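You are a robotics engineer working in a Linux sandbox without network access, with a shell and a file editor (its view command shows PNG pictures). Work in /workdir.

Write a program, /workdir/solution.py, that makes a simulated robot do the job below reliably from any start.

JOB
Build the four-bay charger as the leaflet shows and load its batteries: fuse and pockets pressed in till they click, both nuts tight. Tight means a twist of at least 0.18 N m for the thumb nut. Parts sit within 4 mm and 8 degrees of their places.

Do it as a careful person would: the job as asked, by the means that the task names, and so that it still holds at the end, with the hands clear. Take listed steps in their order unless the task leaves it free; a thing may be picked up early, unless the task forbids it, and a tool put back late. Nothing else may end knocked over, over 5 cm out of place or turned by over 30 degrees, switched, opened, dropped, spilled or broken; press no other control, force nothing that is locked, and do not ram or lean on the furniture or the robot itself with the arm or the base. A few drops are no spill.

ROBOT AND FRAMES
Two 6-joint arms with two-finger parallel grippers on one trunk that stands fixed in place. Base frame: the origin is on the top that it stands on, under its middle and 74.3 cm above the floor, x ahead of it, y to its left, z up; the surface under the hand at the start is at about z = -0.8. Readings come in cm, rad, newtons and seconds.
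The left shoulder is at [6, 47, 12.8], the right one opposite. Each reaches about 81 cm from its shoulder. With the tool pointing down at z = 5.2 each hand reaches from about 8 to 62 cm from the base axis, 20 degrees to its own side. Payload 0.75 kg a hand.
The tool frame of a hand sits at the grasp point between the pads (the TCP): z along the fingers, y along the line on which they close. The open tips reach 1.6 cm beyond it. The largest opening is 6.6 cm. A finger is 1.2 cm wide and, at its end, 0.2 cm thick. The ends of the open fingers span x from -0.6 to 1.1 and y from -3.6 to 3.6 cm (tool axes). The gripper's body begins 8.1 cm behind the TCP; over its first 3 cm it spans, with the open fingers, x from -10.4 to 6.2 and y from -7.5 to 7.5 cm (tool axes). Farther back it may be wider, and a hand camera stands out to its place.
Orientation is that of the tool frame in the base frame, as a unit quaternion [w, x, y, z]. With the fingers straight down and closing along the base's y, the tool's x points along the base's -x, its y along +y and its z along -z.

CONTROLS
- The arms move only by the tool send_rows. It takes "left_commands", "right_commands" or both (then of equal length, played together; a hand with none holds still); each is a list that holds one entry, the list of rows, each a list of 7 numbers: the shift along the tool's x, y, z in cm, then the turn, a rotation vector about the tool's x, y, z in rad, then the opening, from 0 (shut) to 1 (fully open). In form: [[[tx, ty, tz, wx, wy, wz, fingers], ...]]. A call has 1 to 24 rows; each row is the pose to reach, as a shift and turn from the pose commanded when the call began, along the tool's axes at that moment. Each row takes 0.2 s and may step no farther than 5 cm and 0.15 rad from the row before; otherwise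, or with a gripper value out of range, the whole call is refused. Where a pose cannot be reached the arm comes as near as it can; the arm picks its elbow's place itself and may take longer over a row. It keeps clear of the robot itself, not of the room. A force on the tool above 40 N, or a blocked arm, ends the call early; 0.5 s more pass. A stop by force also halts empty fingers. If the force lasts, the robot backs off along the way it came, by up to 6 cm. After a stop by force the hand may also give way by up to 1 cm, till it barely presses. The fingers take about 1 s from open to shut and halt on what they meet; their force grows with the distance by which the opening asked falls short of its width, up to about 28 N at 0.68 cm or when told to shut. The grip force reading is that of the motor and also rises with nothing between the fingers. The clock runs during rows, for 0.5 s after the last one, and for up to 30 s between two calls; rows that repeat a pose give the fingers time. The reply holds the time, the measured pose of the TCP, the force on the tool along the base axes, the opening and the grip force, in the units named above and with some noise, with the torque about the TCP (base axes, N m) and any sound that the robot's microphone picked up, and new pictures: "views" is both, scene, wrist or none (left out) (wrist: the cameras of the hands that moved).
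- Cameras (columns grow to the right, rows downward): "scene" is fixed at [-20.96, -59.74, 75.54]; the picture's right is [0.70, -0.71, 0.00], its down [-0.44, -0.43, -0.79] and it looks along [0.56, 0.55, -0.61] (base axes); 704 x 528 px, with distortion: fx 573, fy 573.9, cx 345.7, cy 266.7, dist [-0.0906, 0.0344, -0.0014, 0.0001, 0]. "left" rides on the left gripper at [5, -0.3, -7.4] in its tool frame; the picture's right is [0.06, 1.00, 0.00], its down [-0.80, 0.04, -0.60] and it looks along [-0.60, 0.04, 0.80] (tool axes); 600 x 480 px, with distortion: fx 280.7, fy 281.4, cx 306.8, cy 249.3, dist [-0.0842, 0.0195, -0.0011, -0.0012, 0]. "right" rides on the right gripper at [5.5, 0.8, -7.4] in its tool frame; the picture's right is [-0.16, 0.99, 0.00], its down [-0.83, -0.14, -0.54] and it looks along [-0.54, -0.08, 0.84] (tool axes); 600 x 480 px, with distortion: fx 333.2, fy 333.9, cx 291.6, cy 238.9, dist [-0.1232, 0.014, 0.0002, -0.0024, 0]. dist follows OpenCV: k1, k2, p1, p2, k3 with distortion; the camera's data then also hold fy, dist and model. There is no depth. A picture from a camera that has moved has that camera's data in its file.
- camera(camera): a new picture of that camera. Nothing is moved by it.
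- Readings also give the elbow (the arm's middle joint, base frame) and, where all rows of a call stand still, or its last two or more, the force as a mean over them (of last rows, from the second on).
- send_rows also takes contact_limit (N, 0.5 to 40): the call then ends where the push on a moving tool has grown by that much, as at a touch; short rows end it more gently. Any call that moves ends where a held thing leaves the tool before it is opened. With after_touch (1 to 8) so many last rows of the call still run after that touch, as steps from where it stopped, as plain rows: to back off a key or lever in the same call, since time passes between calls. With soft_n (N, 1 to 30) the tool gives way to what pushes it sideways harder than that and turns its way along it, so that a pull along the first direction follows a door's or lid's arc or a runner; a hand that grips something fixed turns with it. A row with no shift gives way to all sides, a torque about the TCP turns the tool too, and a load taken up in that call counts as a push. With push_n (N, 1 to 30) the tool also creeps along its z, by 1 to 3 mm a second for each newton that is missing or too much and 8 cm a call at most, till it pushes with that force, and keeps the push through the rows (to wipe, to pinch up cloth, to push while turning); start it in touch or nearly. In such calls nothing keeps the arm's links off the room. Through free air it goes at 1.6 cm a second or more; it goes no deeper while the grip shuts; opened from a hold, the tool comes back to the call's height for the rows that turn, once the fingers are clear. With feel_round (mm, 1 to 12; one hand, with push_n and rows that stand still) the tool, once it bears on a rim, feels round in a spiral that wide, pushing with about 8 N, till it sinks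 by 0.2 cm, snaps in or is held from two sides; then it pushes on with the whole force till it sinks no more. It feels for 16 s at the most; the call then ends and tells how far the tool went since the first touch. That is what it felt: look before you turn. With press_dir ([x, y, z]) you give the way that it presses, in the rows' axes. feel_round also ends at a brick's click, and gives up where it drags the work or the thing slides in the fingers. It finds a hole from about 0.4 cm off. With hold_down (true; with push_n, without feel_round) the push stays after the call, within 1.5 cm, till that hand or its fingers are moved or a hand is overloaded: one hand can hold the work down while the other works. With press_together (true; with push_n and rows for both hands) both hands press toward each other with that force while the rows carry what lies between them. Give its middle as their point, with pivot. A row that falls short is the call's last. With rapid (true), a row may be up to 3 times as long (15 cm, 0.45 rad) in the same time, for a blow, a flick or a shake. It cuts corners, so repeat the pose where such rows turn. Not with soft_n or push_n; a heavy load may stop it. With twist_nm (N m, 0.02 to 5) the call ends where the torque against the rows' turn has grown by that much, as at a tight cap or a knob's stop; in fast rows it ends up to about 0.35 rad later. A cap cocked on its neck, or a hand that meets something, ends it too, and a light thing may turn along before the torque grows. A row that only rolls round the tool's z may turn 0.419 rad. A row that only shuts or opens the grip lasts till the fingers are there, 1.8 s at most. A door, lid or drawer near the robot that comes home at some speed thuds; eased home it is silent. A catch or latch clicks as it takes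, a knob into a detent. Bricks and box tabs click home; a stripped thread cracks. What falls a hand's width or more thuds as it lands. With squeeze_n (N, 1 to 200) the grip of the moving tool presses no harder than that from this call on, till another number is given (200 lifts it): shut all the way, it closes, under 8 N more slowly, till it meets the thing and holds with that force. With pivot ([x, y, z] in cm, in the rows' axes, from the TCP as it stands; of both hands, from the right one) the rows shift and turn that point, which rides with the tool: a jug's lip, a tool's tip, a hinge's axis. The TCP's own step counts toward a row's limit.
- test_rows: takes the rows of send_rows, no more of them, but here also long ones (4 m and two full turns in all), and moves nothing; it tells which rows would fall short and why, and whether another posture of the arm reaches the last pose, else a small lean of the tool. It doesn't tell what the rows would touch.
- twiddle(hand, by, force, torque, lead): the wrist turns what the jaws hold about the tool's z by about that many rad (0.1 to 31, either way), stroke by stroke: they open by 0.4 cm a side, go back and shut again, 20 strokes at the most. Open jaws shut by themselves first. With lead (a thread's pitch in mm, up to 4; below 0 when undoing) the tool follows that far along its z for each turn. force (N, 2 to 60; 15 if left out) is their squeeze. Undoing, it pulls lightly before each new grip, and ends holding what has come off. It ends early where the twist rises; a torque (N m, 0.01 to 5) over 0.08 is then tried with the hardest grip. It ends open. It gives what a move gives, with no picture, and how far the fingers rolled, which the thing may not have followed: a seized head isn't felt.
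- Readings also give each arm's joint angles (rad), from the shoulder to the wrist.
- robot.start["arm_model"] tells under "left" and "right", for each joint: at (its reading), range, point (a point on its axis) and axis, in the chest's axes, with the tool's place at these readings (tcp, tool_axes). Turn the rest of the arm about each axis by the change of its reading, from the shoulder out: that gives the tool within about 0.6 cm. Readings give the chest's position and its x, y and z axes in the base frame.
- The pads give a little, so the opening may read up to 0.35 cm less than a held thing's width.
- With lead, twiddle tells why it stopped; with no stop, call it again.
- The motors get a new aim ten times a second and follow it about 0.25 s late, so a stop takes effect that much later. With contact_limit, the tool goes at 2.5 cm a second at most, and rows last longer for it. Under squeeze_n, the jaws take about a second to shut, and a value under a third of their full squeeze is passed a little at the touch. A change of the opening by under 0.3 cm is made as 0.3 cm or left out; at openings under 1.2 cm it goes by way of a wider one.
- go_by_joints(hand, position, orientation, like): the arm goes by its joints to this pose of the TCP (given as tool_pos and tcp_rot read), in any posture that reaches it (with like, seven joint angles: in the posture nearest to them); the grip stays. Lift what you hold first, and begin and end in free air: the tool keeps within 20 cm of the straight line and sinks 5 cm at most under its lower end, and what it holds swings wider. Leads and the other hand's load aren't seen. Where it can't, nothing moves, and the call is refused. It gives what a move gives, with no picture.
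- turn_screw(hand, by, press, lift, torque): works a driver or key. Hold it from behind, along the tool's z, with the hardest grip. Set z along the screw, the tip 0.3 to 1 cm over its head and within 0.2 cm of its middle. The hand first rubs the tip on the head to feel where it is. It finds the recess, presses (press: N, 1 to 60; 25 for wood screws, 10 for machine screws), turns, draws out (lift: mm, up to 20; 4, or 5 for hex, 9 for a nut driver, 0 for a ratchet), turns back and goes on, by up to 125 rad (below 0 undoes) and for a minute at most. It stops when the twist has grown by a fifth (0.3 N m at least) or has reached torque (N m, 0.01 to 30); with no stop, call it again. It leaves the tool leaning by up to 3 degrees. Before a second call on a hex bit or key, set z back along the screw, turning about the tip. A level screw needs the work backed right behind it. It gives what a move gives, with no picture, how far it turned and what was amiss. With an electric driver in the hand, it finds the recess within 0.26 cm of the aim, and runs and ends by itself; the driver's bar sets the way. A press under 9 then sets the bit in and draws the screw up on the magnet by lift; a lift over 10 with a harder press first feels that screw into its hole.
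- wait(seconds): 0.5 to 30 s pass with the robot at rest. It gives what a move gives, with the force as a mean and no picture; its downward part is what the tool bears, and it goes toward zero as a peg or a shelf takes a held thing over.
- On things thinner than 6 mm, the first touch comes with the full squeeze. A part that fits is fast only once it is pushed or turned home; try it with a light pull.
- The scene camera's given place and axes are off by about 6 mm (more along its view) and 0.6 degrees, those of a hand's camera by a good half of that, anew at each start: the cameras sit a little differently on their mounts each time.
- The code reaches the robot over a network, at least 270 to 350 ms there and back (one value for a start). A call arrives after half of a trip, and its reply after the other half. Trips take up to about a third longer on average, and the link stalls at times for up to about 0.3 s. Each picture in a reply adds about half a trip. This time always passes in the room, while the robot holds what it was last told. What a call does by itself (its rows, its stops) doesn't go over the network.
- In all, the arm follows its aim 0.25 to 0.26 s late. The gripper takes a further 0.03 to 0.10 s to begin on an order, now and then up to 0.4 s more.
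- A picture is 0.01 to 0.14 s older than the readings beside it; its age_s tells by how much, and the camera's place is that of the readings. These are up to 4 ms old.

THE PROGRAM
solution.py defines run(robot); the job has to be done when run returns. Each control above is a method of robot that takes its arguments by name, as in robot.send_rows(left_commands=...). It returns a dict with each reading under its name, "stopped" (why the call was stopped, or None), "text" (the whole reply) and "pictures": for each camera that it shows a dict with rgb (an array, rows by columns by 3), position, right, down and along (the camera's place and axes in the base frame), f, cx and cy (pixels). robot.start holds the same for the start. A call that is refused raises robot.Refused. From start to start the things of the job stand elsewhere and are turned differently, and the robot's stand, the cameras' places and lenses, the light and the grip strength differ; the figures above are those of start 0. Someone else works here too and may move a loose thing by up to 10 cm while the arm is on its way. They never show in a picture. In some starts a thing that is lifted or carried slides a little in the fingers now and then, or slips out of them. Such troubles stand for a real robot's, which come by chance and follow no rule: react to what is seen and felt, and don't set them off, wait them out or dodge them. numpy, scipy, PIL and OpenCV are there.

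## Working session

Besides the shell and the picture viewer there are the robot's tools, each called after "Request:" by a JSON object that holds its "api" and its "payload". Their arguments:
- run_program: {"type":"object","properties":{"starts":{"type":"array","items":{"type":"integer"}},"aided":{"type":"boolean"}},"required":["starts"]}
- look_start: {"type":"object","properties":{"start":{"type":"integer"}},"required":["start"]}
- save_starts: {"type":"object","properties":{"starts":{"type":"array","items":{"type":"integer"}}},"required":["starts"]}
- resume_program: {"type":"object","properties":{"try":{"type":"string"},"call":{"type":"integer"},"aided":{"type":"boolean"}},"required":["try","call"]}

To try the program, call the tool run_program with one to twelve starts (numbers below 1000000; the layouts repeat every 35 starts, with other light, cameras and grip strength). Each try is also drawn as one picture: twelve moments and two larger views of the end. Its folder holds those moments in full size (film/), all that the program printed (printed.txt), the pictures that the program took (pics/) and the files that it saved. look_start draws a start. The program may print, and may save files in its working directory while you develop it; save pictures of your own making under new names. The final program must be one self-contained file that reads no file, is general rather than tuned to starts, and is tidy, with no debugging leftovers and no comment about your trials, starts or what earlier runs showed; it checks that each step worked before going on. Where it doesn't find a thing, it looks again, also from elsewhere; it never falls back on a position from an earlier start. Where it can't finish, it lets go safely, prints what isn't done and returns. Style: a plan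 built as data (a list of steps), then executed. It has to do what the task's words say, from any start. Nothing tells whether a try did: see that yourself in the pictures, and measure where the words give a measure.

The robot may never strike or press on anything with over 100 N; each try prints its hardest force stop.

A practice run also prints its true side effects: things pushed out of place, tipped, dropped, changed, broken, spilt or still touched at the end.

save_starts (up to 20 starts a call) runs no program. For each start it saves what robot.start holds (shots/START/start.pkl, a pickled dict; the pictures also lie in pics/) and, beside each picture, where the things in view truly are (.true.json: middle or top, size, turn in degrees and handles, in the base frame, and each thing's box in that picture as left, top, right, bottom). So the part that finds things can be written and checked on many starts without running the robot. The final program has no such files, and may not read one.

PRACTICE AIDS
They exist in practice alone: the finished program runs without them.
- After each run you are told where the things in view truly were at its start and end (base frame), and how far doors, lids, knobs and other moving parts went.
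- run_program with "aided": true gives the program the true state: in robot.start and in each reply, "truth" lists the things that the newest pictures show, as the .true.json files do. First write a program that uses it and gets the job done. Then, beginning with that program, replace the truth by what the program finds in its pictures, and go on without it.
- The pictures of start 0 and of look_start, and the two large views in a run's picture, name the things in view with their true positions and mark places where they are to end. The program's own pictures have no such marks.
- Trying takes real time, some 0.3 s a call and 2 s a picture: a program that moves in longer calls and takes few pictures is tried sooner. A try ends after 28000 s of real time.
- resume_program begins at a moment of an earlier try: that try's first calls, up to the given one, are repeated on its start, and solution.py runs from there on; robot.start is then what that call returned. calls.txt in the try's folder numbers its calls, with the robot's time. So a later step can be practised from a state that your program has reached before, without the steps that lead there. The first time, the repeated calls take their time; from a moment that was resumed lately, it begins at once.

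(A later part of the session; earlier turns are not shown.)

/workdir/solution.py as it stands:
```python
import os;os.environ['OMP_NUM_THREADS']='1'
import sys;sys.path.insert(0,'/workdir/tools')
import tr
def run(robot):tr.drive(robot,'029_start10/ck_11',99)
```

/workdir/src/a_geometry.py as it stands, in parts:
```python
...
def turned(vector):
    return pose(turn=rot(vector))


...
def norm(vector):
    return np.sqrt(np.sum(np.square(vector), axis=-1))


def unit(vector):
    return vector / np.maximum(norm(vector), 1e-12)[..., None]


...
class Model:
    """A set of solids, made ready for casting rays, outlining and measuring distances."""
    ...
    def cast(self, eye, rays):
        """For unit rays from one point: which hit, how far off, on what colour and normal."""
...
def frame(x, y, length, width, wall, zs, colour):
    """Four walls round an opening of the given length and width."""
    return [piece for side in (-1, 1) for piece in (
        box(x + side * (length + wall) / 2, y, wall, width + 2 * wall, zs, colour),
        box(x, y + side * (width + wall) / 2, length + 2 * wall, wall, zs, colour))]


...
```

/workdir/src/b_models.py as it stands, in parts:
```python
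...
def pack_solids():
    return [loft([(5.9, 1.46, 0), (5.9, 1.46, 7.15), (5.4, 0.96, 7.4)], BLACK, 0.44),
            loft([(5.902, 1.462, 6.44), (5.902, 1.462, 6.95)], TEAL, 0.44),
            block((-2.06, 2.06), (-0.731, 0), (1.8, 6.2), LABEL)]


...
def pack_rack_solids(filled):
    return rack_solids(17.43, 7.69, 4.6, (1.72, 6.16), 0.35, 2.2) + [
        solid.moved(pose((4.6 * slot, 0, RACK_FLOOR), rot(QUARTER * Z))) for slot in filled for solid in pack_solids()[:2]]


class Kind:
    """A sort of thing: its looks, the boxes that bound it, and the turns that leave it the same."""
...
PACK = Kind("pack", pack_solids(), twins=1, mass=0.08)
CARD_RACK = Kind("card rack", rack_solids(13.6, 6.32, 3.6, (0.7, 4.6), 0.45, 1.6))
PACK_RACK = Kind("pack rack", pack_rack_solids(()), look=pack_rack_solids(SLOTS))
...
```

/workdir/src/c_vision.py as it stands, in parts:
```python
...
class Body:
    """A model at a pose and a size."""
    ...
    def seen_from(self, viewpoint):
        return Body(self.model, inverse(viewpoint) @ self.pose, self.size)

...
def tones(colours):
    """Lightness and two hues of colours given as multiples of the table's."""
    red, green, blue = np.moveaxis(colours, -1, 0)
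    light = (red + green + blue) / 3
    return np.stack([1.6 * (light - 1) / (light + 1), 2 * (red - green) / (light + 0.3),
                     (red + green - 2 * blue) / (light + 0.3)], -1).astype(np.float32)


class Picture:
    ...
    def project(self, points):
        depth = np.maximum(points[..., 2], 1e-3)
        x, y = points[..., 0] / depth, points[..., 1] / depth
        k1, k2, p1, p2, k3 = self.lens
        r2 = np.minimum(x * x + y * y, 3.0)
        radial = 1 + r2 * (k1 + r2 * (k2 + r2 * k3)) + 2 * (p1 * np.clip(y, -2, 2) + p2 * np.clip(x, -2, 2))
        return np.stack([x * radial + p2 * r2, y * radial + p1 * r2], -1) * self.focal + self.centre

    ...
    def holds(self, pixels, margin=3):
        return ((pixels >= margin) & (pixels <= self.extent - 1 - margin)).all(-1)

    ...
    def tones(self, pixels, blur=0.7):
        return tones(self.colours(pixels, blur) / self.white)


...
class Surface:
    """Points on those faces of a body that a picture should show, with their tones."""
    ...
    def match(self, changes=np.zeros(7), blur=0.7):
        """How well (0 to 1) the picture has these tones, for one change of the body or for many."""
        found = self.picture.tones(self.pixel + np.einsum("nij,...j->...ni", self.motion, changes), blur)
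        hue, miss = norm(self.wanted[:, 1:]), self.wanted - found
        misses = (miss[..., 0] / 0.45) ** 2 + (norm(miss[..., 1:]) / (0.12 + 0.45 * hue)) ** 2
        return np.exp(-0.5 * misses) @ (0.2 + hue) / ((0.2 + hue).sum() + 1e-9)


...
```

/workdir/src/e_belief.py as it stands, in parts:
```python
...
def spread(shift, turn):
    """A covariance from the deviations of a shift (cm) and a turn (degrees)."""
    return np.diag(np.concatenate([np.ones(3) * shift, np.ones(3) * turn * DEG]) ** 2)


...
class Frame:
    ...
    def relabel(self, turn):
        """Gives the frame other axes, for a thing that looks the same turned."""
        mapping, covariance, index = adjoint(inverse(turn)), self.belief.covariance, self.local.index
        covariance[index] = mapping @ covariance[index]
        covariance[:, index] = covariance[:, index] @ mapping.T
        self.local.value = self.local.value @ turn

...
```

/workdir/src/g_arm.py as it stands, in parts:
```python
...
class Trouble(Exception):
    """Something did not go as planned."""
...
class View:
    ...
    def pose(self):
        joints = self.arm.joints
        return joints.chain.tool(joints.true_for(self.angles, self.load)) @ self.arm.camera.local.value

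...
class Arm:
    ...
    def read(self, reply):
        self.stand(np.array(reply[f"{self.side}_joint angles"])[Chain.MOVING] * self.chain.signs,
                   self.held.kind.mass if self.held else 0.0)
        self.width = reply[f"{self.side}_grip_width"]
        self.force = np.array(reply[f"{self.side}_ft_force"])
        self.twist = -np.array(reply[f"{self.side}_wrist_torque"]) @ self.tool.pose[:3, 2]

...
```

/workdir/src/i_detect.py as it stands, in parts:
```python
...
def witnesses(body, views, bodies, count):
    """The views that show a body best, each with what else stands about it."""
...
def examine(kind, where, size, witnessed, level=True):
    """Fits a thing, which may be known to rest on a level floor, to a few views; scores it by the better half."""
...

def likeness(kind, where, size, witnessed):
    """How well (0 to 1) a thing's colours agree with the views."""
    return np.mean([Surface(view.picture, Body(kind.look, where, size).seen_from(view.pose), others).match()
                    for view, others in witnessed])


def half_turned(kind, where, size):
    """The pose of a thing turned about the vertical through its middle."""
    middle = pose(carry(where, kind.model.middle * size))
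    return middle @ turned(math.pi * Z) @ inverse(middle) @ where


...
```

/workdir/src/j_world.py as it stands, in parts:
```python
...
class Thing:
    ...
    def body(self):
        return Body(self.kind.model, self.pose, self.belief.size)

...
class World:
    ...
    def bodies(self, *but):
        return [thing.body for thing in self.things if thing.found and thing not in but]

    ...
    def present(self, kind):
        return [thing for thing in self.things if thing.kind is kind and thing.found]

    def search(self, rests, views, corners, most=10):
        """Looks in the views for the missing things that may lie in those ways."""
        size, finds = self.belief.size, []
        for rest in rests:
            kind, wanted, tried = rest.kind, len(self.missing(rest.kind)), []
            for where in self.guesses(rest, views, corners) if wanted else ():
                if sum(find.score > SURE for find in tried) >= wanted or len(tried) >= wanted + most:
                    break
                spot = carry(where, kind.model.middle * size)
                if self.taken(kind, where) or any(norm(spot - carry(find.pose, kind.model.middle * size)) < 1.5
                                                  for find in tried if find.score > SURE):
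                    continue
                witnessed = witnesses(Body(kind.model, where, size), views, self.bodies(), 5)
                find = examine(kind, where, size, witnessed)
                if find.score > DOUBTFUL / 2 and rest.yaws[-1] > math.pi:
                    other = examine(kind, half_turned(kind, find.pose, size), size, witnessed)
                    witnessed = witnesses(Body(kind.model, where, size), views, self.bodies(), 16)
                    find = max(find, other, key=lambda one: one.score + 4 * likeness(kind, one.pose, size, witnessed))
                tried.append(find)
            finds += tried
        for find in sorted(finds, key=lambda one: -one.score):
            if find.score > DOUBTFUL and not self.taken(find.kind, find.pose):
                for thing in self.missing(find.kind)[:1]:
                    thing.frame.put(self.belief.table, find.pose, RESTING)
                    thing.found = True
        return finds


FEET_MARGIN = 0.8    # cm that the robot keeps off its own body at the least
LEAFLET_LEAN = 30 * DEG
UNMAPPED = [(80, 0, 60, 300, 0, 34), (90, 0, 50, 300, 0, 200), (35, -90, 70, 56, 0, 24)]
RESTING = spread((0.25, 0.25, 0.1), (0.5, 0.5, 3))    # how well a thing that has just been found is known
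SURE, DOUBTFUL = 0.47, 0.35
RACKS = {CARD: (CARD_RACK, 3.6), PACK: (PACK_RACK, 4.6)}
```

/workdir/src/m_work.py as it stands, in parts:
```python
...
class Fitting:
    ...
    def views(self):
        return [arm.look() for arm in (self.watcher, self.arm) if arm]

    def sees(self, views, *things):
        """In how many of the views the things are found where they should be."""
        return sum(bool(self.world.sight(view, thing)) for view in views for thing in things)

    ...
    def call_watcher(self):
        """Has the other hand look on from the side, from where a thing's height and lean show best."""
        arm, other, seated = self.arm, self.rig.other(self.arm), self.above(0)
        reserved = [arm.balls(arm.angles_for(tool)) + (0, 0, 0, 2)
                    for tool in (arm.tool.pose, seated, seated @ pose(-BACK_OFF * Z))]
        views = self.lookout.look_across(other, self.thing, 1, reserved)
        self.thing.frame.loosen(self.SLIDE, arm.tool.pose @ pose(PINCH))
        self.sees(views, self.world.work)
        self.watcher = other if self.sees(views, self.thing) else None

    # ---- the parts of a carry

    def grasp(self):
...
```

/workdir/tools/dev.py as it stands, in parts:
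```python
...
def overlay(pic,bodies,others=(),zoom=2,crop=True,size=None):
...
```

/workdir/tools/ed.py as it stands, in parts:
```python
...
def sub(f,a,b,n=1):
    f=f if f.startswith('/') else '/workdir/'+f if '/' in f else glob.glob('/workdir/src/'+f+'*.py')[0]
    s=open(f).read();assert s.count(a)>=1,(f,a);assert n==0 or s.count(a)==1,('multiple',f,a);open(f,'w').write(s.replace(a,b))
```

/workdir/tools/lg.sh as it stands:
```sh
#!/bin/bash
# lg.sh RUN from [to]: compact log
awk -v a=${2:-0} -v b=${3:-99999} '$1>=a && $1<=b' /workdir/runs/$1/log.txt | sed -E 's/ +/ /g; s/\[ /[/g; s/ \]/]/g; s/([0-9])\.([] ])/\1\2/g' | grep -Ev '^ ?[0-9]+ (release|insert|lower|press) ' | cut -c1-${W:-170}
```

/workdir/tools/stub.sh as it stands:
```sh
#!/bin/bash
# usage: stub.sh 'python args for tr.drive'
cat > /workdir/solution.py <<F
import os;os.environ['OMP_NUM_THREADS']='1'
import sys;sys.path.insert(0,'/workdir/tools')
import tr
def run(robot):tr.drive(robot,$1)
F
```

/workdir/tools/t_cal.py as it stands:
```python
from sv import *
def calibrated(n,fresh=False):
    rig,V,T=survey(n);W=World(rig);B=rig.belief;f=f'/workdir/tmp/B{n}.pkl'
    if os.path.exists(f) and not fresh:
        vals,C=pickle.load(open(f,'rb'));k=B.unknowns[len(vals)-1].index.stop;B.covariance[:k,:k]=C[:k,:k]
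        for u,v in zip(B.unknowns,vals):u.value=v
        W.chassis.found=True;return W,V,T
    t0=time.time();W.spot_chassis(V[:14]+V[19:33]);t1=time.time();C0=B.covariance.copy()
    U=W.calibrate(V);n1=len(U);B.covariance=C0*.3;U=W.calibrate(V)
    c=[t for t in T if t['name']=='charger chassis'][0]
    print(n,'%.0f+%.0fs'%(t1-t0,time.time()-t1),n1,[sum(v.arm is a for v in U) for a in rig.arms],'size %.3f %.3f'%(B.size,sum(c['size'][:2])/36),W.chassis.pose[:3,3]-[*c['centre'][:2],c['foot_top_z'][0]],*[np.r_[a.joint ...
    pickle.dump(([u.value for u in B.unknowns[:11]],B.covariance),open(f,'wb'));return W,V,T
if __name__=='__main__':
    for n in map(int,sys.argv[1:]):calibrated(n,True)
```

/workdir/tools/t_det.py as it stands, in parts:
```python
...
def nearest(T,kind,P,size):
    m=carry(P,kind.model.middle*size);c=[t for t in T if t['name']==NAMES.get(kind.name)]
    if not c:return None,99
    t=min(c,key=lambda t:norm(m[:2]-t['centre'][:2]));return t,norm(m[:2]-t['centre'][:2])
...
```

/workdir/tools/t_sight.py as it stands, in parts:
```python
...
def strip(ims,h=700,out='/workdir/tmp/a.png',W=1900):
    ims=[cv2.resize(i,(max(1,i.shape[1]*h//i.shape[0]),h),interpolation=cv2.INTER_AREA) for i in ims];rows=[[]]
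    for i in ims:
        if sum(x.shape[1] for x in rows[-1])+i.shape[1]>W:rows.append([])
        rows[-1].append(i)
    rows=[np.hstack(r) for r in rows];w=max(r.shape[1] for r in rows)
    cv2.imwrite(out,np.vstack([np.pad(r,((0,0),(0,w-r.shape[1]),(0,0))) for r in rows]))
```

View /workdir/tmp/a.png

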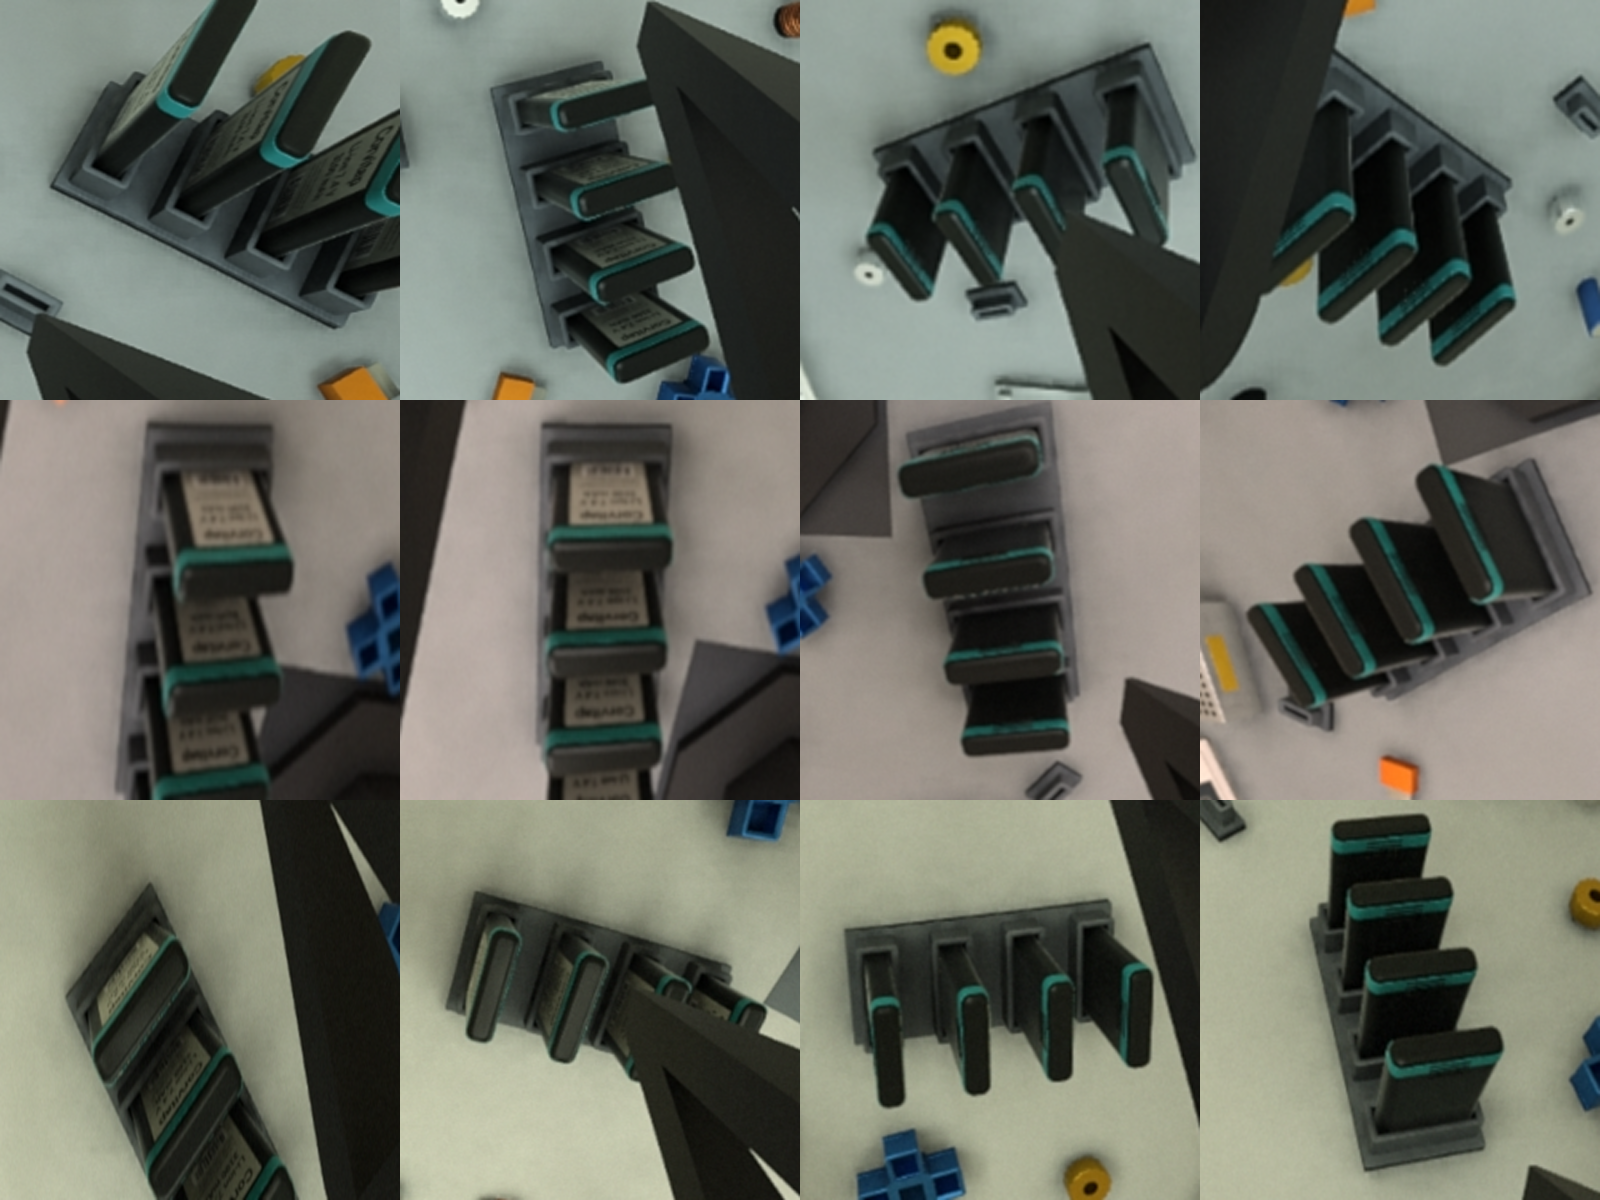

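```bash
cd /workdir/tools && cat ed.py && cat > q.py <<'F'
from ed import *
sub('i_','''def likeness(kind, where, size, witnessed):
    """How well (0 to 1) a thing's colours agree with the views."""
    return np.mean([Surface(view.picture, Body(kind.look, where, size).seen_from(view.pose), others).match()
                    for view, others in witnessed])
''','''def label_contrast(pack, witnessed):
    """How much lighter a pack is where its label should be than elsewhere; middling if that face is not seen."""
    steps = [np.full(20, 0.15)]
    for view, others in witnessed:
        surface = Surface(view.picture, pack.seen_from(view.pose), others)
        light, label = view.picture.tones(surface.pixel)[:, 0], surface.wanted[:, 0] > -0.4
        steps.append(light[label] - np.percentile(light, 20))
    return np.concatenate(steps).mean()
''')
sub('j_','''                if find.score > DOUBTFUL / 2 and rest.yaws[-1] > math.pi:
                    other = examine(kind, half_turned(kind, find.pose, size), size, witnessed)
                    witnessed = witnesses(Body(kind.model, where, size), views, self.bodies(), 16)
                    find = max(find, other, key=lambda one: one.score + 4 * likeness(kind, one.pose, size, witnessed))
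                tried.append(find)
''','''                if find.score > DOUBTFUL / 2 and rest.yaws[-1] > math.pi:
                    other = examine(kind, half_turned(kind, find.pose, size), size, witnessed)
                    find = max(find, other, key=lambda one: one.score)
                tried.append(find)
''')
sub('j_','''                    thing.found = True
        return finds
''','''                    thing.found = True
        for pack in set(self.present(PACK)) - known:
            self.read_label(pack, views)
        return finds

    def read_label(self, pack, views):
        """Settles which way a pack's label faces."""
        witnessed = witnesses(pack.body, views, self.bodies(pack), 16)
        pack.frame.relabel(max(np.eye(4), turned(math.pi * Z), key=lambda turn: label_contrast(
            Body(PACK.model, pack.pose @ turn, self.belief.size), witnessed)))
''')
sub('j_','size, finds = self.belief.size, []','size, finds, known = self.belief.size, [], set(self.present(PACK))')
F
python q.py; cat > t_lab.py <<'F'
from t_det import *
for n in map(int,sys.argv[1:]):
    W,V,T=calibrated(n);B=W.belief;s=''
    for kinds in ([COVER,CARD_RACK,PACK_RACK],[PACK]):W.search([USUAL_RESTS[k] for k in kinds],V,BENCH)
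    for t in W.present(PACK):
        x,d=nearest(T,PACK,t.pose,B.size);w=witnesses(t.body,V,W.bodies(t),16)
        s+=' | %s %.2f %.2f'%('%4d'%((math.atan2(t.pose[1,0],t.pose[0,0])/DEG-x['yaw']+90)%360-90) if d<1.5 else '   ?',*[label_contrast(Body(PACK.model,t.pose@turned(a*Z),B.size),w) for a in(0,math.pi)])
    print(n,s,flush=True)
F
export OMP_NUM_THREADS=1; (python t_lab.py 0 1 2 3 4 5 > ../tmp/p1.txt &  python t_lab.py 6 7 8 9 10 11 > ../tmp/p2.txt; wait); cat ../tmp/p1.txt ../tmp/p2.txt
```

```text
import glob
def sub(f,a,b,n=1):
    f=f if f.startswith('/') else '/workdir/'+f if '/' in f else glob.glob('/workdir/src/'+f+'*.py')[0]
    s=open(f).read();assert s.count(a)>=1,(f,a);assert n==0 or s.count(a)==1,('multiple',f,a);open(f,'w').write(s.replace(a,b))
0  |    0 0.16 0.11 |   -1 0.29 0.10 |    1 0.30 0.16 |    0 0.55 0.12
1  |    0 0.15 0.09 |    0 0.93 0.17 |    0 0.43 0.12 |    0 0.34 0.11
2  |    0 0.16 0.06 |    0 0.32 0.04 |    0 0.22 0.04 |    0 0.18 0.07
3  |    0 0.28 0.12 |   -1 0.20 0.06 |    0 0.15 0.06 |    0 0.20 0.08
4  |    0 0.51 0.04 |    0 0.84 0.17 |    0 0.31 0.13 |    0 0.31 0.07
5  |    0 0.36 0.09 |    0 0.32 0.31 |    0 0.69 0.10 |    0 0.33 0.15
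6  |    0 0.56 0.05 |    0 0.19 0.17 |    0 0.16 0.12 |    0 0.16 0.08
7  |    0 0.20 0.07 |    0 0.24 0.08 |    0 0.26 0.13 |  179 0.37 0.28
8  |    1 0.18 0.05 |    0 0.29 0.11 |    1 0.24 0.06 |    1 0.15 0.06
9  |    0 0.29 0.11 |    0 0.61 0.11 |    0 0.28 0.10 |    0 0.27 0.10
10  |   -1 0.38 0.12 |    0 0.76 0.06 |    0 0.31 0.05 |    0 0.35 0.02
11  |    0 0.30 0.05 |    0 0.30 0.04 |    0 0.31 0.08 |    0 0.67 0.09
```

```bash
cd /workdir/tools && cat > q.py <<'F'
from ed import *
sub('i_','''    steps = [np.full(20, 0.15)]
    for view, others in witnessed:
        surface = Surface(view.picture, pack.seen_from(view.pose), others)
        light, label = view.picture.tones(surface.pixel)[:, 0], surface.wanted[:, 0] > -0.4
        steps.append(light[label] - np.percentile(light, 20))
    return np.concatenate(steps).mean()
''','''    steps, weights = [0.15], [0.5]
    for view, others in witnessed:
        seen = pack.seen_from(view.pose)
        surface = Surface(view.picture, seen, others)
        light, label = view.picture.tones(surface.pixel)[:, 0], surface.wanted[:, 0] > -0.4
        if label.any():
            steps.append(np.median(light[label]) - np.percentile(light, 15))
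            weights.append(label.sum() * (unit(seen.middle) @ seen.pose[:3, 1]) ** 2)
    return np.average(steps, weights=weights)
''')
F
python q.py; export OMP_NUM_THREADS=1; (python t_lab.py 0 1 2 3 4 5 > ../tmp/p1.txt &  python t_lab.py 6 7 8 9 10 11 > ../tmp/p2.txt; wait); cat ../tmp/p1.txt ../tmp/p2.txt
```

```text
0  |    0 0.16 0.04 |   -1 0.35 0.05 |    1 0.33 0.06 |    0 0.54 0.11
1  |    0 0.15 0.06 |    0 0.99 0.11 |    0 0.41 0.06 |    0 0.38 0.04
2  |    0 0.14 0.03 |    0 0.41 0.01 |    0 0.16 0.02 |    0 0.18 0.02
3  |    0 0.19 0.05 |   -1 0.39 0.04 |    0 0.15 0.04 |    0 0.40 0.04
4  |    0 0.45 0.03 |    0 0.87 0.06 |    0 0.32 0.05 |    0 0.28 0.04
5  |    0 0.34 0.04 |    0 0.33 0.22 |    0 0.75 0.04 |    0 0.35 0.06
6  |    0 0.58 0.02 |    0 0.16 0.12 |    0 0.20 0.06 |    0 0.17 0.04
7  |    0 0.38 0.03 |    0 0.25 0.06 |    0 0.28 0.07 |    0 0.32 0.27
8  |    1 0.39 0.07 |    0 0.35 0.04 |    1 0.22 0.03 |    1 0.15 0.06
9  |    0 0.33 0.04 |    0 0.64 0.06 |    0 0.30 0.05 |    0 0.32 0.06
10  |   -1 0.40 0.07 |    0 0.81 0.02 |    0 0.34 0.01 |    0 0.35 0.01
11  |    0 0.34 0.01 |    0 0.36 0.05 |    0 0.35 0.01 |    0 0.75 0.01
```

```bash
cd /workdir/tools && cat > q.py <<'F'
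from ed import *
s=open('/workdir/src/i_detect.py').read()
a=s.index('def label_contrast');b=s.index('def half_turned')
sub('i_',s[a:b],'''def label_contrast(pack, witnessed):
    """How much lighter a pack is where its label should be than beside it; middling if that face is not seen."""
    spots = [(x, PACK.model.low[1], z) for z in np.linspace(2.5, 5.9, 10) for x in (-2.45, -1.4, 1.4, 2.45)]
    steps, weights = [0.12], [0.05]
    for view, others in witnessed:
        seen = pack.seen_from(view.pose)
        points, facing = seen.points(spots), max(unit(seen.middle) @ seen.pose[:3, 1], 0)
        pixels = view.picture.project(points)
        shown = view.picture.holds(pixels) & (cast(others, unit(points))[0] > norm(points))
        steps += list(view.picture.tones(pixels)[:, 0].reshape(-1, 4) @ (-0.5, 0.5, 0.5, -0.5))
        weights += list(shown.reshape(-1, 4).all(1) * facing ** 2)
    return np.average(steps, weights=weights)


''')
F
python q.py; export OMP_NUM_THREADS=1; (python t_lab.py 0 1 2 3 4 5 > ../tmp/p1.txt &  python t_lab.py 6 7 8 9 10 11 > ../tmp/p2.txt; wait); cat ../tmp/p1.txt ../tmp/p2.txt
```

```text
0  |    0 0.12 -0.11 |   -1 0.07 -0.10 |    1 0.17 0.00 |    0 0.59 -0.09
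1  |    0 0.12 -0.07 |    0 0.93 -0.10 |    0 0.06 -0.04 |    0 0.08 -0.09
2  |    0 -0.01 -0.05 |    0 0.12 -0.13 |    0 0.06 -0.10 |  180 -0.05 -0.09
3  |    0 0.14 -0.03 |   -1 0.12 -0.14 |    0 0.12 -0.21 |    0 0.12 -0.18
4  |    0 0.10 -0.12 |    0 0.76 -0.07 |    0 0.27 -0.14 |    0 0.13 -0.10
5  |    0 0.01 -0.13 |    0 0.22 -0.14 |    0 0.42 -0.19 |    0 0.29 -0.11
6  |    0 -0.03 -0.11 |    0 0.01 -0.04 |    0 0.11 -0.05 |  180 -0.13 -0.15
7  |    0 0.12 -0.14 |    0 0.12 -0.10 |    0 0.14 -0.07 |    0 0.28 -0.01
8  |    1 0.12 -0.12 |    0 0.12 -0.08 |    1 0.12 -0.08 |    1 0.12 -0.12
9  |    0 0.30 -0.18 |    0 0.25 -0.08 |    0 0.37 -0.34 |    0 0.18 -0.21
10  |   -1 0.47 -0.04 |    0 0.67 -0.17 |    0 0.40 -0.07 |    0 0.41 -0.09
11  |    0 0.32 -0.10 |    0 0.09 0.01 |    0 0.14 -0.08 |    0 0.47 -0.07
```

```bash
cd /workdir/tools && cat > q.py <<'F'
from ed import *
sub('i_','''        seen = pack.seen_from(view.pose)
        points, facing''','''        seen = fit(view.picture, Body(PLAIN_PACK, pack.pose, pack.size).seen_from(view.pose),
                   np.pad(spread(0.2, 0.5), (0, 1)), others, 200).body
        points, facing''')
sub('b_','''CARD_RACK = Kind(''','''PLAIN_PACK = Model(pack_solids()[:2])
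CARD_RACK = Kind(''')
sub('b_','for solid in pack_solids()[:2]]','for solid in PLAIN_PACK.solids]')
F
python q.py; export OMP_NUM_THREADS=1; (python t_lab.py 0 1 2 3 4 5 > ../tmp/p1.txt &  python t_lab.py 6 7 8 9 10 11 > ../tmp/p2.txt; wait); cat ../tmp/p1.txt ../tmp/p2.txt
cat > q.py <<'F'
from t_det import *
from t_sight import strip
W,V,T=calibrated(2);B=W.belief;ims=[]
for kinds in ([COVER,CARD_RACK,PACK_RACK],[PACK]):W.search([USUAL_RESTS[k] for k in kinds],V,BENCH)
t=W.present(PACK)[3]
for v,o in witnesses(t.body,V,W.bodies(t),16)[:10]:ims.append(overlay(v.picture,[t.body.seen_from(v.pose)],o,size=400))
strip(ims,350)
F
python q.py
```

```text
0  |    0 0.12 -0.10 |   -1 0.04 -0.09 |    1 0.11 -0.00 |    0 0.62 -0.13
1  |    0 0.12 -0.13 |    0 0.97 -0.10 |    0 0.08 -0.05 |    0 -0.01 -0.07
2  |    0 0.04 -0.06 |    0 0.12 -0.13 |    0 0.06 -0.11 |  180 -0.06 -0.08
3  |    0 0.14 -0.03 |   -1 0.12 -0.11 |    0 0.12 -0.14 |    0 0.12 -0.14
4  |    0 0.12 -0.15 |    0 0.79 -0.06 |    0 0.27 -0.11 |    0 0.13 -0.10
5  |    0 0.08 -0.12 |    0 0.29 -0.03 |    0 0.43 -0.16 |    0 0.30 -0.12
6  |    0 0.32 -0.10 |    0 0.07 -0.08 |    0 0.03 -0.06 |    0 0.14 -0.14
7  |    0 0.12 -0.17 |    0 0.12 -0.13 |    0 0.15 -0.11 |    0 0.29 -0.07
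8  |    1 0.12 -0.12 |    0 0.12 -0.05 |    1 0.12 -0.08 |    1 0.12 -0.13
9  |    0 0.29 -0.09 |    0 0.24 -0.07 |    0 0.33 -0.07 |    0 0.19 -0.10
10  |   -1 0.49 0.05 |    0 0.69 -0.11 |    0 0.46 -0.08 |    0 0.47 -0.08
11  |    0 0.33 -0.11 |    0 0.03 -0.01 |    0 0.11 -0.08 |    0 0.41 -0.06
```

View /workdir/tmp/a.png

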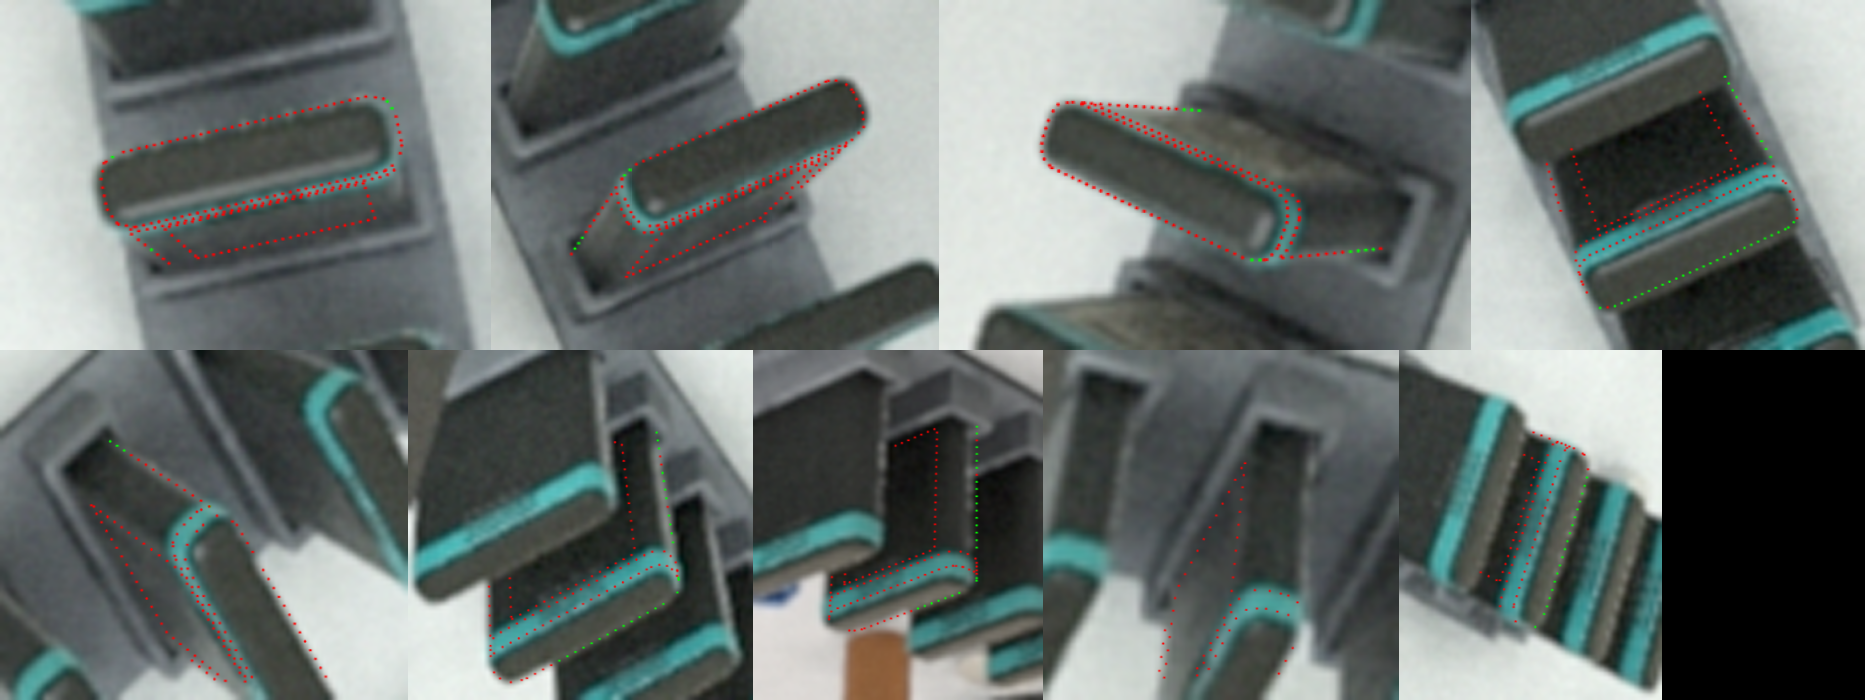

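```bash
cd /workdir/tools && cat > q.py <<'F'
from ed import *
s=open('/workdir/src/i_detect.py').read()
a=s.index('def label_contrast');b=s.index('def half_turned')
sub('i_',s[a:b],'''def label_evidence(pack, witnessed):
    """Above 0 if a pack is lighter where its label should be than beside it, by more the better that face is seen."""
    spots = [(x, PACK.model.low[1], z) for z in np.linspace(2.5, 5.9, 10) for x in (-2.45, -1.4, 1.4, 2.45)]
    evidence = 0.0
    for view, others in witnessed:
        seen = pack.seen_from(view.pose)
        points, facing = seen.points(spots), max(unit(seen.middle) @ seen.pose[:3, 1], 0)
        pixels = view.picture.project(points)
        shown = view.picture.holds(pixels) & (cast(others, unit(points))[0] > norm(points))
        steps = view.picture.tones(pixels)[:, 0].reshape(-1, 4) @ (-0.5, 0.5, 0.5, -0.5)
        evidence += facing ** 2 * shown.reshape(-1, 4).all(1) @ (steps - 0.04)
    return evidence


''')
sub('b_','''PLAIN_PACK = Model(pack_solids()[:2])
''','')
sub('b_','for solid in PLAIN_PACK.solids]','for solid in pack_solids()[:2]]')
sub('j_','label_contrast','label_evidence')
sub('tools/t_lab.py','label_contrast','label_evidence')
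F
python q.py; export OMP_NUM_THREADS=1; (python t_lab.py 0 1 2 3 4 5 > ../tmp/p1.txt &  python t_lab.py 6 7 8 9 10 11 > ../tmp/p2.txt; wait); cat ../tmp/p1.txt ../tmp/p2.txt
```

```text
0  |    0 0.00 -3.19 |   -1 -0.00 -2.50 |    1 0.23 -0.69 |    0 9.96 -0.08
1  |    0 0.00 -1.07 |    0 8.96 -0.45 |    0 0.00 -0.87 |    0 0.06 -1.52
2  |    0 -0.04 -1.58 |    0 0.00 -0.97 |    0 -0.00 -1.17 |    0 -0.05 -0.79
3  |    0 0.00 -1.38 |   -1 0.00 -3.67 |    0 0.00 -5.82 |    0 0.00 -3.11
4  |    0 0.01 -1.35 |    0 6.99 -0.26 |    0 0.58 -1.65 |    0 0.08 -1.60
5  |    0 -0.07 -0.84 |    0 0.94 -0.53 |    0 1.24 -1.84 |    0 0.97 -0.61
6  |    0 -0.14 -1.13 |    0 -0.26 -0.30 |    0 0.13 -0.52 |    0 -0.61 -0.62
7  |    0 0.00 -2.16 |    0 0.00 -1.81 |    0 0.03 -1.06 |    0 0.28 -0.22
8  |    1 0.00 -1.22 |    0 0.00 -1.72 |    1 0.00 -1.31 |    1 0.00 -1.24
9  |    0 1.41 -0.83 |    0 0.18 -0.89 |    0 3.36 -1.92 |    0 0.34 -0.94
10  |   -1 6.29 -0.17 |    0 7.70 -1.35 |    0 6.18 -0.52 |    0 7.00 -0.49
11  |    0 1.15 -0.61 |    0 0.12 -0.07 |    0 0.12 -0.38 |    0 1.24 -0.45
```

```bash
cd /workdir/tools && cat > q.py <<'F'
from ed import *
sub('j_','''        """Settles which way a pack's label faces."""
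        witnessed = witnesses(pack.body, views, self.bodies(pack), 16)
        pack.frame.relabel(max(np.eye(4), turned(math.pi * Z), key=lambda turn: label_evidence(
            Body(PACK.model, pack.pose @ turn, self.belief.size), witnessed)))
''','''        """Settles which way a pack's label faces; returns whether that is as it was thought."""
        witnessed, about = witnesses(pack.body, views, self.bodies(pack), 16), turned(math.pi * Z)
        front, back = (label_evidence(Body(PACK.model, where, self.belief.size), witnessed)
                       for where in (pack.pose, pack.pose @ about))
        if back > front:
            pack.frame.relabel(about)
        return front >= back
''')
sub('m_','''        self.watcher = other if self.sees(views, self.thing) else None
''','''        self.watcher = other if self.sees(views, self.thing) else None
        if self.step.kind is PACK and not self.world.read_label(self.thing, views):
            raise Trouble("it is the wrong way round")
''')
F
python q.py && OMP_NUM_THREADS=1 python -c "import dev" && ./stub.sh "'033_start10/ck_15',99" && echo ok
```

```text
ok
```

Request:
{"api": "resume_program", "payload": {"try": "033_start10", "call": 1034, "aided": true}}

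```text
start 10: the program ran to its end; ended at 3733 s after 780 calls; force stops 4, the hardest at 48 N; side effects: none; picture: runs/034_start10/film.png
truly, at the start (base frame, cm): charger chassis middle [27.4, 0.4, 3.9], turned -94.0 degrees; power supply middle [42.2, -29.2, 1.8], turned 76.0 degrees; circuit card middle [43.6, 11.5, 2.7], turned 78.0 degrees; circuit card middle [42.6, 9.2, 2.7], turned 77.0 degrees; circuit card middle [41.8, 5.5, 2.7], turned 77.0 degrees; circuit card middle [40.9, 1.8, 2.7], turned 77.0 degrees; cooling fan middle [33.8, 18.5, 2.1], turned 91.0 degrees; capacitor middle [14.9, -2.4, 1.8], turned -179.0 degrees; charger cover middle [43.7, 32.6, 4.0], turned -84.0 degrees; training pack middle [11.7, -30.8, 4.5], turned 103.0 degrees; training pack middle [16.4, -29.7, 4.5], turned 103.0 degrees; training pack middle [21.1, -28.7, 4.5], turned 103.0 degrees; training pack middle [25.8, -27.6, 4.5], turned 103.0 degrees; fuse middle [28.9, -17.0, 0.5], turned 65.0 degrees; thumb nut middle [39.9, -2.9, 0.8], turned 79.0 degrees; thumb nut middle [40.3, -12.6, 0.8], turned -26.0 degrees
truly, at the end (base frame, cm): charger chassis middle [27.1, 0.9, 3.9], turned -88.0 degrees; charger cover middle [27.0, 0.9, 4.9], turned -88.0 degrees; training pack middle [22.2, -2.7, 8.8], turned -88.0 degrees; training pack middle [31.6, 5.3, 10.6], turned -88.0 degrees; training pack middle [22.0, 5.0, 10.6], turned -88.0 degrees; training pack middle [31.9, -3.3, 8.9], turned -88.0 degrees; thumb nut middle [27.4, -8.3, 7.2], turned 42.0 degrees; thumb nut middle [26.7, 10.1, 7.2], turned -58.0 degrees; battery pocket middle [12.7, 6.5, 1.2], turned 110.0 degrees; battery pocket middle [19.5, 28.7, 1.2], turned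 -82.0 degrees; battery pocket middle [21.9, 5.0, 7.3], turned -88.0 degrees; battery pocket middle [31.8, 5.4, 7.3], turned -88.0 degrees; loading coil middle [33.6, -47.4, 2.4], turned 116.0 degrees; knurled collar middle [27.0, -52.7, 0.7], turned 141.0 degrees; cross hub middle [20.4, -43.5, 0.9], turned -56.0 degrees; insulator middle [41.6, -57.9, 0.9], turned -123.0 degrees
1046 The pack: the work is not where it was.
1523 The pack: it is the wrong way round.
1736 The pack: it is not to be found.
1812 The pack: no grip brings it to its seat.
1812 The pack: no grip brings it to its seat.
1812 The pack: no grip brings it to its seat.
1812 The pack: no grip brings it to its seat.
1812 The pack: no grip brings it to its seat.
1812 The pack: no grip brings it to its seat.
1812 The pack: no grip brings it to its seat.
1812 The pack: no grip brings it to its seat.
GAVE UP at step 18 the pack could not be fitted
cpu 180
```

```bash
cd /workdir && W=130 tools/lg.sh 034_start10 1034 1260 | head -120
```

```text
1034 STEP 15
1035 CARRY pack right final from [16 -30] tilt 14 15 w1.54 cost 3.8
1036 >> send_rows stops so far: 4, the hardest at 48 N
1037 sight r pack ok 0.67 n207 s0.8 [2.4 -0.9 -0.2 0.1 0 0.4] T[0 0 -3] t0
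1038 >> send_rows stops so far: 4, the hardest at 48 N
1039 >> send_rows stops so far: 4, the hardest at 48 N
1040 >> send_rows stops so far: 4, the hardest at 48 N
1040 grasp [-0.6 -0 0.8 -0 0.3 -0] w1.50
1041 >> send_rows stops so far: 4, the hardest at 48 N
1042 sight r pack ok 0.73 n311 s0.6 [2.6 -0.2 0.3 -0.3 -2.5 0.2] T[1 1 -3] t0
1043 >> send_rows stops so far: 4, the hardest at 48 N
1044 >> send_rows stops so far: 4, the hardest at 48 N
1045 >> send_rows stops so far: 4, the hardest at 48 N
1046 sight r cover FAIL 0.13 n197 s0.7 [0 0 0 0 0 0] T[2 -5 -2] t0
1046 !! The pack: the work is not where it was.
1047 >> send_rows stops so far: 4, the hardest at 48 N
1048 >> send_rows stops so far: 4, the hardest at 48 N
1049 >> send_rows stops so far: 4, the hardest at 48 N
1050 >> send_rows stops so far: 4, the hardest at 48 N
1051 >> send_rows stops so far: 4, the hardest at 48 N
1053 >> send_rows stops so far: 4, the hardest at 48 N
1055 >> send_rows stops so far: 4, the hardest at 48 N
1057 >> send_rows stops so far: 4, the hardest at 48 N
1059 >> send_rows stops so far: 4, the hardest at 48 N
1061 >> send_rows stops so far: 4, the hardest at 48 N
1063 >> send_rows stops so far: 4, the hardest at 48 N
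1064 CARRY pack right final from [36 -44] tilt 19 18 w1.50 cost 4.1
1065 >> send_rows stops so far: 4, the hardest at 48 N
1066 >> send_rows stops so far: 4, the hardest at 48 N
1067 >> send_rows stops so far: 4, the hardest at 48 N
1068 sight r cover ok 0.62 n196 s0.5 [0 -0 0 -0 0 -0] T[0 -2 -2] t0
1068 sight r pack ok 0.82 n295 s0.4 [0.4 0 0.1 0.1 -0.4 0.1] T[0 -5 -3] t3
1069 >> send_rows stops so far: 4, the hardest at 48 N
1070 sight l cover ok 0.45 n166 s0.9 [-0 0 -0 0 0 0] T[0 -2 -2] t0
1070 sight l pack ok 0.65 n295 s2.1 [-5.2 0.1 2.5 0.1 4.1 -0.1] T[0 -2 -1] t4
1071 >> send_rows stops so far: 4, the hardest at 48 N
1072 >> send_rows stops so far: 4, the hardest at 48 N
1072 settle 1 0.086
1074 sight r cover ok 0.64 n154 s1.6 [-0 0 0 -0 0 0] T[0 -2 -2] t0
1074 sight l cover FAIL 0.38 n144 s0.5 [0 0 0 0 0 0] T[0 -2 -2] t0
1074 sight l pack ok 0.60 n259 s2.2 [0.3 -0 -0.3 0 -0.8 -0.4] T[0 -1 0] t1
1074 sight r pack ok 0.78 n301 s1.3 [0.1 0.1 0.1 -0.1 0.1 -0.1] T[0 -1 0] t1
1075 >> send_rows stops so far: 4, the hardest at 48 N
1076 >> send_rows stops so far: 4, the hardest at 48 N
1076 settle 2 0.024
1077 >> send_rows stops so far: 4, the hardest at 48 N
1077 dip 1.11 [0.2 -0.7 13.2 -0.6 -0.8 -0] F[-5 -9 -3] w1.50
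1079 sight r cover ok 0.64 n159 s0.8 [-0 -0 0 -0 0 -0] T[0 -2 -2] t0
1079 sight l cover ok 0.44 n152 s2.5 [0 0 0 0 0 0] T[0 -1 -2] t0
1079 sight l pack ok 0.54 n190 s0.7 [-1.5 0.1 -0.7 0.1 1.2 -0] T[1 0 -1] t0
1079 sight r pack ok 0.76 n299 s0.9 [-0 0 0.2 -0.1 -0 -0.2] T[1 0 -1] t0
1080 >> send_rows stops so far: 4, the hardest at 48 N
1081 >> send_rows stops so far: 4, the hardest at 48 N
1082 >> send_rows stops so far: 4, the hardest at 48 N
1083 >> send_rows stops so far: 4, the hardest at 48 N
1085 sight r cover ok 0.58 n213 s4.0 [0 0 -0 0 0 0] T[0 -1 -3] t0
1085 sight l cover ok 0.44 n153 s3.0 [-0 0 -0 0 0 -0] T[1 -1 -3] t0
1085 sight l pack ok 0.54 n254 s0.7 [0.4 0.3 0.4 -0.4 0.3 -0.3] T[1 0 -1] t0
1085 sight r pack ok 0.84 n204 s1.7 [0.8 -0.5 -0.6 -0 0.1 0.2] T[0 -1 -1] t0
1085 check [0 -1 0.4 -0.6 0.5 -0.2] F[0 1 -3] w3.50
1085 STEP 16
1086 CARRY pack right final from [21 -29] tilt 7 8 w1.54 cost 3.4
1087 >> send_rows stops so far: 4, the hardest at 48 N
1088 >> send_rows stops so far: 4, the hardest at 48 N
1089 sight r pack ok 0.62 n257 s1.5 [-0.5 -0.8 0.1 -0.1 0.6 -0.5] T[1 -2 -3] t0
1090 >> send_rows stops so far: 4, the hardest at 48 N
1091 >> send_rows stops so far: 4, the hardest at 48 N
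1092 >> send_rows stops so far: 4, the hardest at 48 N
1092 grasp [-0.4 -0 0.8 -0 -0.3 -0] w1.50
1093 >> send_rows stops so far: 4, the hardest at 48 N
1094 sight r pack FAIL 0.41 n444 s1.2 [0 0 0 0 0 0] T[0 -2 -2] t1
1094 sight r pack ok 0.45 n455 s0.8 [10.7 0.6 0.9 0.6 -7.2 0.1] T[-1 3 -2] t1
1095 >> send_rows stops so far: 4, the hardest at 48 N
1096 >> send_rows stops so far: 4, the hardest at 48 N
1097 sight r cover ok 0.76 n147 s1.2 [-0 0 -0 -0 0 0] T[1 -1 -3] t0
1097 sight r pack ok 0.54 n448 s2.1 [-8.5 0.1 1.8 0.1 5.8 -0] T[0 -1 -1] t7
1098 >> send_rows stops so far: 4, the hardest at 48 N
1099 sight l cover FAIL 0.38 n241 s1.5 [0 0 0 0 0 0] T[1 -1 -3] t0
1099 sight l pack ok 0.70 n329 s2.3 [0.9 -0.1 0.1 -0 0.1 -0] T[0 -2 0] t7
1100 >> send_rows stops so far: 4, the hardest at 48 N
1101 >> send_rows stops so far: 4, the hardest at 48 N
1101 settle 1 0.079
1103 sight r cover ok 0.79 n176 s0.9 [0 0 -0 0 0 0] T[0 -1 -3] t0
1103 sight l cover FAIL 0.37 n247 s2.3 [0 0 0 0 0 0] T[0 -1 -3] t0
1103 sight l pack ok 0.67 n293 s1.2 [-0.4 0.1 -0.5 0.1 0.4 -0.1] T[0 -2 -1] t2
1103 sight r pack ok 0.51 n434 s1.9 [-1.4 -0 0.5 -0 0.1 0.1] T[0 -1 0] t2
1104 >> send_rows stops so far: 4, the hardest at 48 N
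1105 >> send_rows stops so far: 4, the hardest at 48 N
1106 >> send_rows stops so far: 4, the hardest at 48 N
1107 >> send_rows stops so far: 4, the hardest at 48 N
1108 >> send_rows stops so far: 4, the hardest at 48 N
1109 >> send_rows stops so far: 4, the hardest at 48 N
1110 >> send_rows stops so far: 4, the hardest at 48 N
1111 >> send_rows stops so far: 4, the hardest at 48 N
1111 settle 8 0.062
1112 >> send_rows stops so far: 4, the hardest at 48 N
1112 dip 1.69 [0.2 -0.1 16.7 -0.3 -0.4 -0.1] F[-2 -4 -2] w1.50
1114 sight r cover ok 0.78 n163 s1.1 [-0 -0 0 -0 0 -0] T[1 -2 -2] t0
1114 sight l cover FAIL 0.37 n242 s1.8 [0 0 0 0 0 0] T[1 -2 -2] t0
1114 sight l pack ok 0.64 n214 s1.1 [0 -0.2 -0.4 -0.2 0.2 -0.2] T[0 -2 -1] t0
1114 sight r pack ok 0.47 n422 s1.1 [0.5 -0.2 0.2 -0.2 -0.6 0.1] T[0 -2 -1] t0
1115 >> send_rows stops so far: 4, the hardest at 48 N
1116 >> send_rows stops so far: 4, the hardest at 48 N
1117 >> send_rows stops so far: 4, the hardest at 48 N
1118 >> send_rows stops so far: 4, the hardest at 48 N
1120 sight r cover ok 0.77 n176 s0.9 [-0 0 -0 -0 0 0] T[1 -2 -3] t0
1120 sight l cover FAIL 0.36 n240 s2.2 [0 0 0 0 0 0] T[1 -2 -3] t0
1120 sight l pack ok 0.65 n299 s0.8 [0 0.3 -1.1 -0.4 0.1 -0.4] T[0 -1 -1] t0
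1120 sight r pack ok 0.67 n261 s1.4 [0.2 0.3 -0.2 0.4 -0.2 -0.1] T[0 -1 -2] t0
1120 check [0.5 0.5 0.4 -0.1 -0.1 -0.4] F[0 2 -3] w3.50
1120 STEP 17
1120 CARRY pack right final from [26 -28] tilt 1 0 w1.54 cost 3.2
1121 >> send_rows stops so far: 4, the hardest at 48 N
1122 >> send_rows stops so far: 4, the hardest at 48 N
1123 sight r pack ok 0.64 n223 s1.0 [1 -0.7 -0.3 -0.1 -0.2 0.3] T[2 -1 -2] t0
1124 >> send_rows stops so far: 4, the hardest at 48 N
1125 >> send_rows stops so far: 4, the hardest at 48 N
1126 >> send_rows stops so far: 4, the hardest at 48 N
1126 grasp [0.3 -0 0.8 0 0.4 -0] w1.50
1127 >> send_rows stops so far: 4, the hardest at 48 N
```

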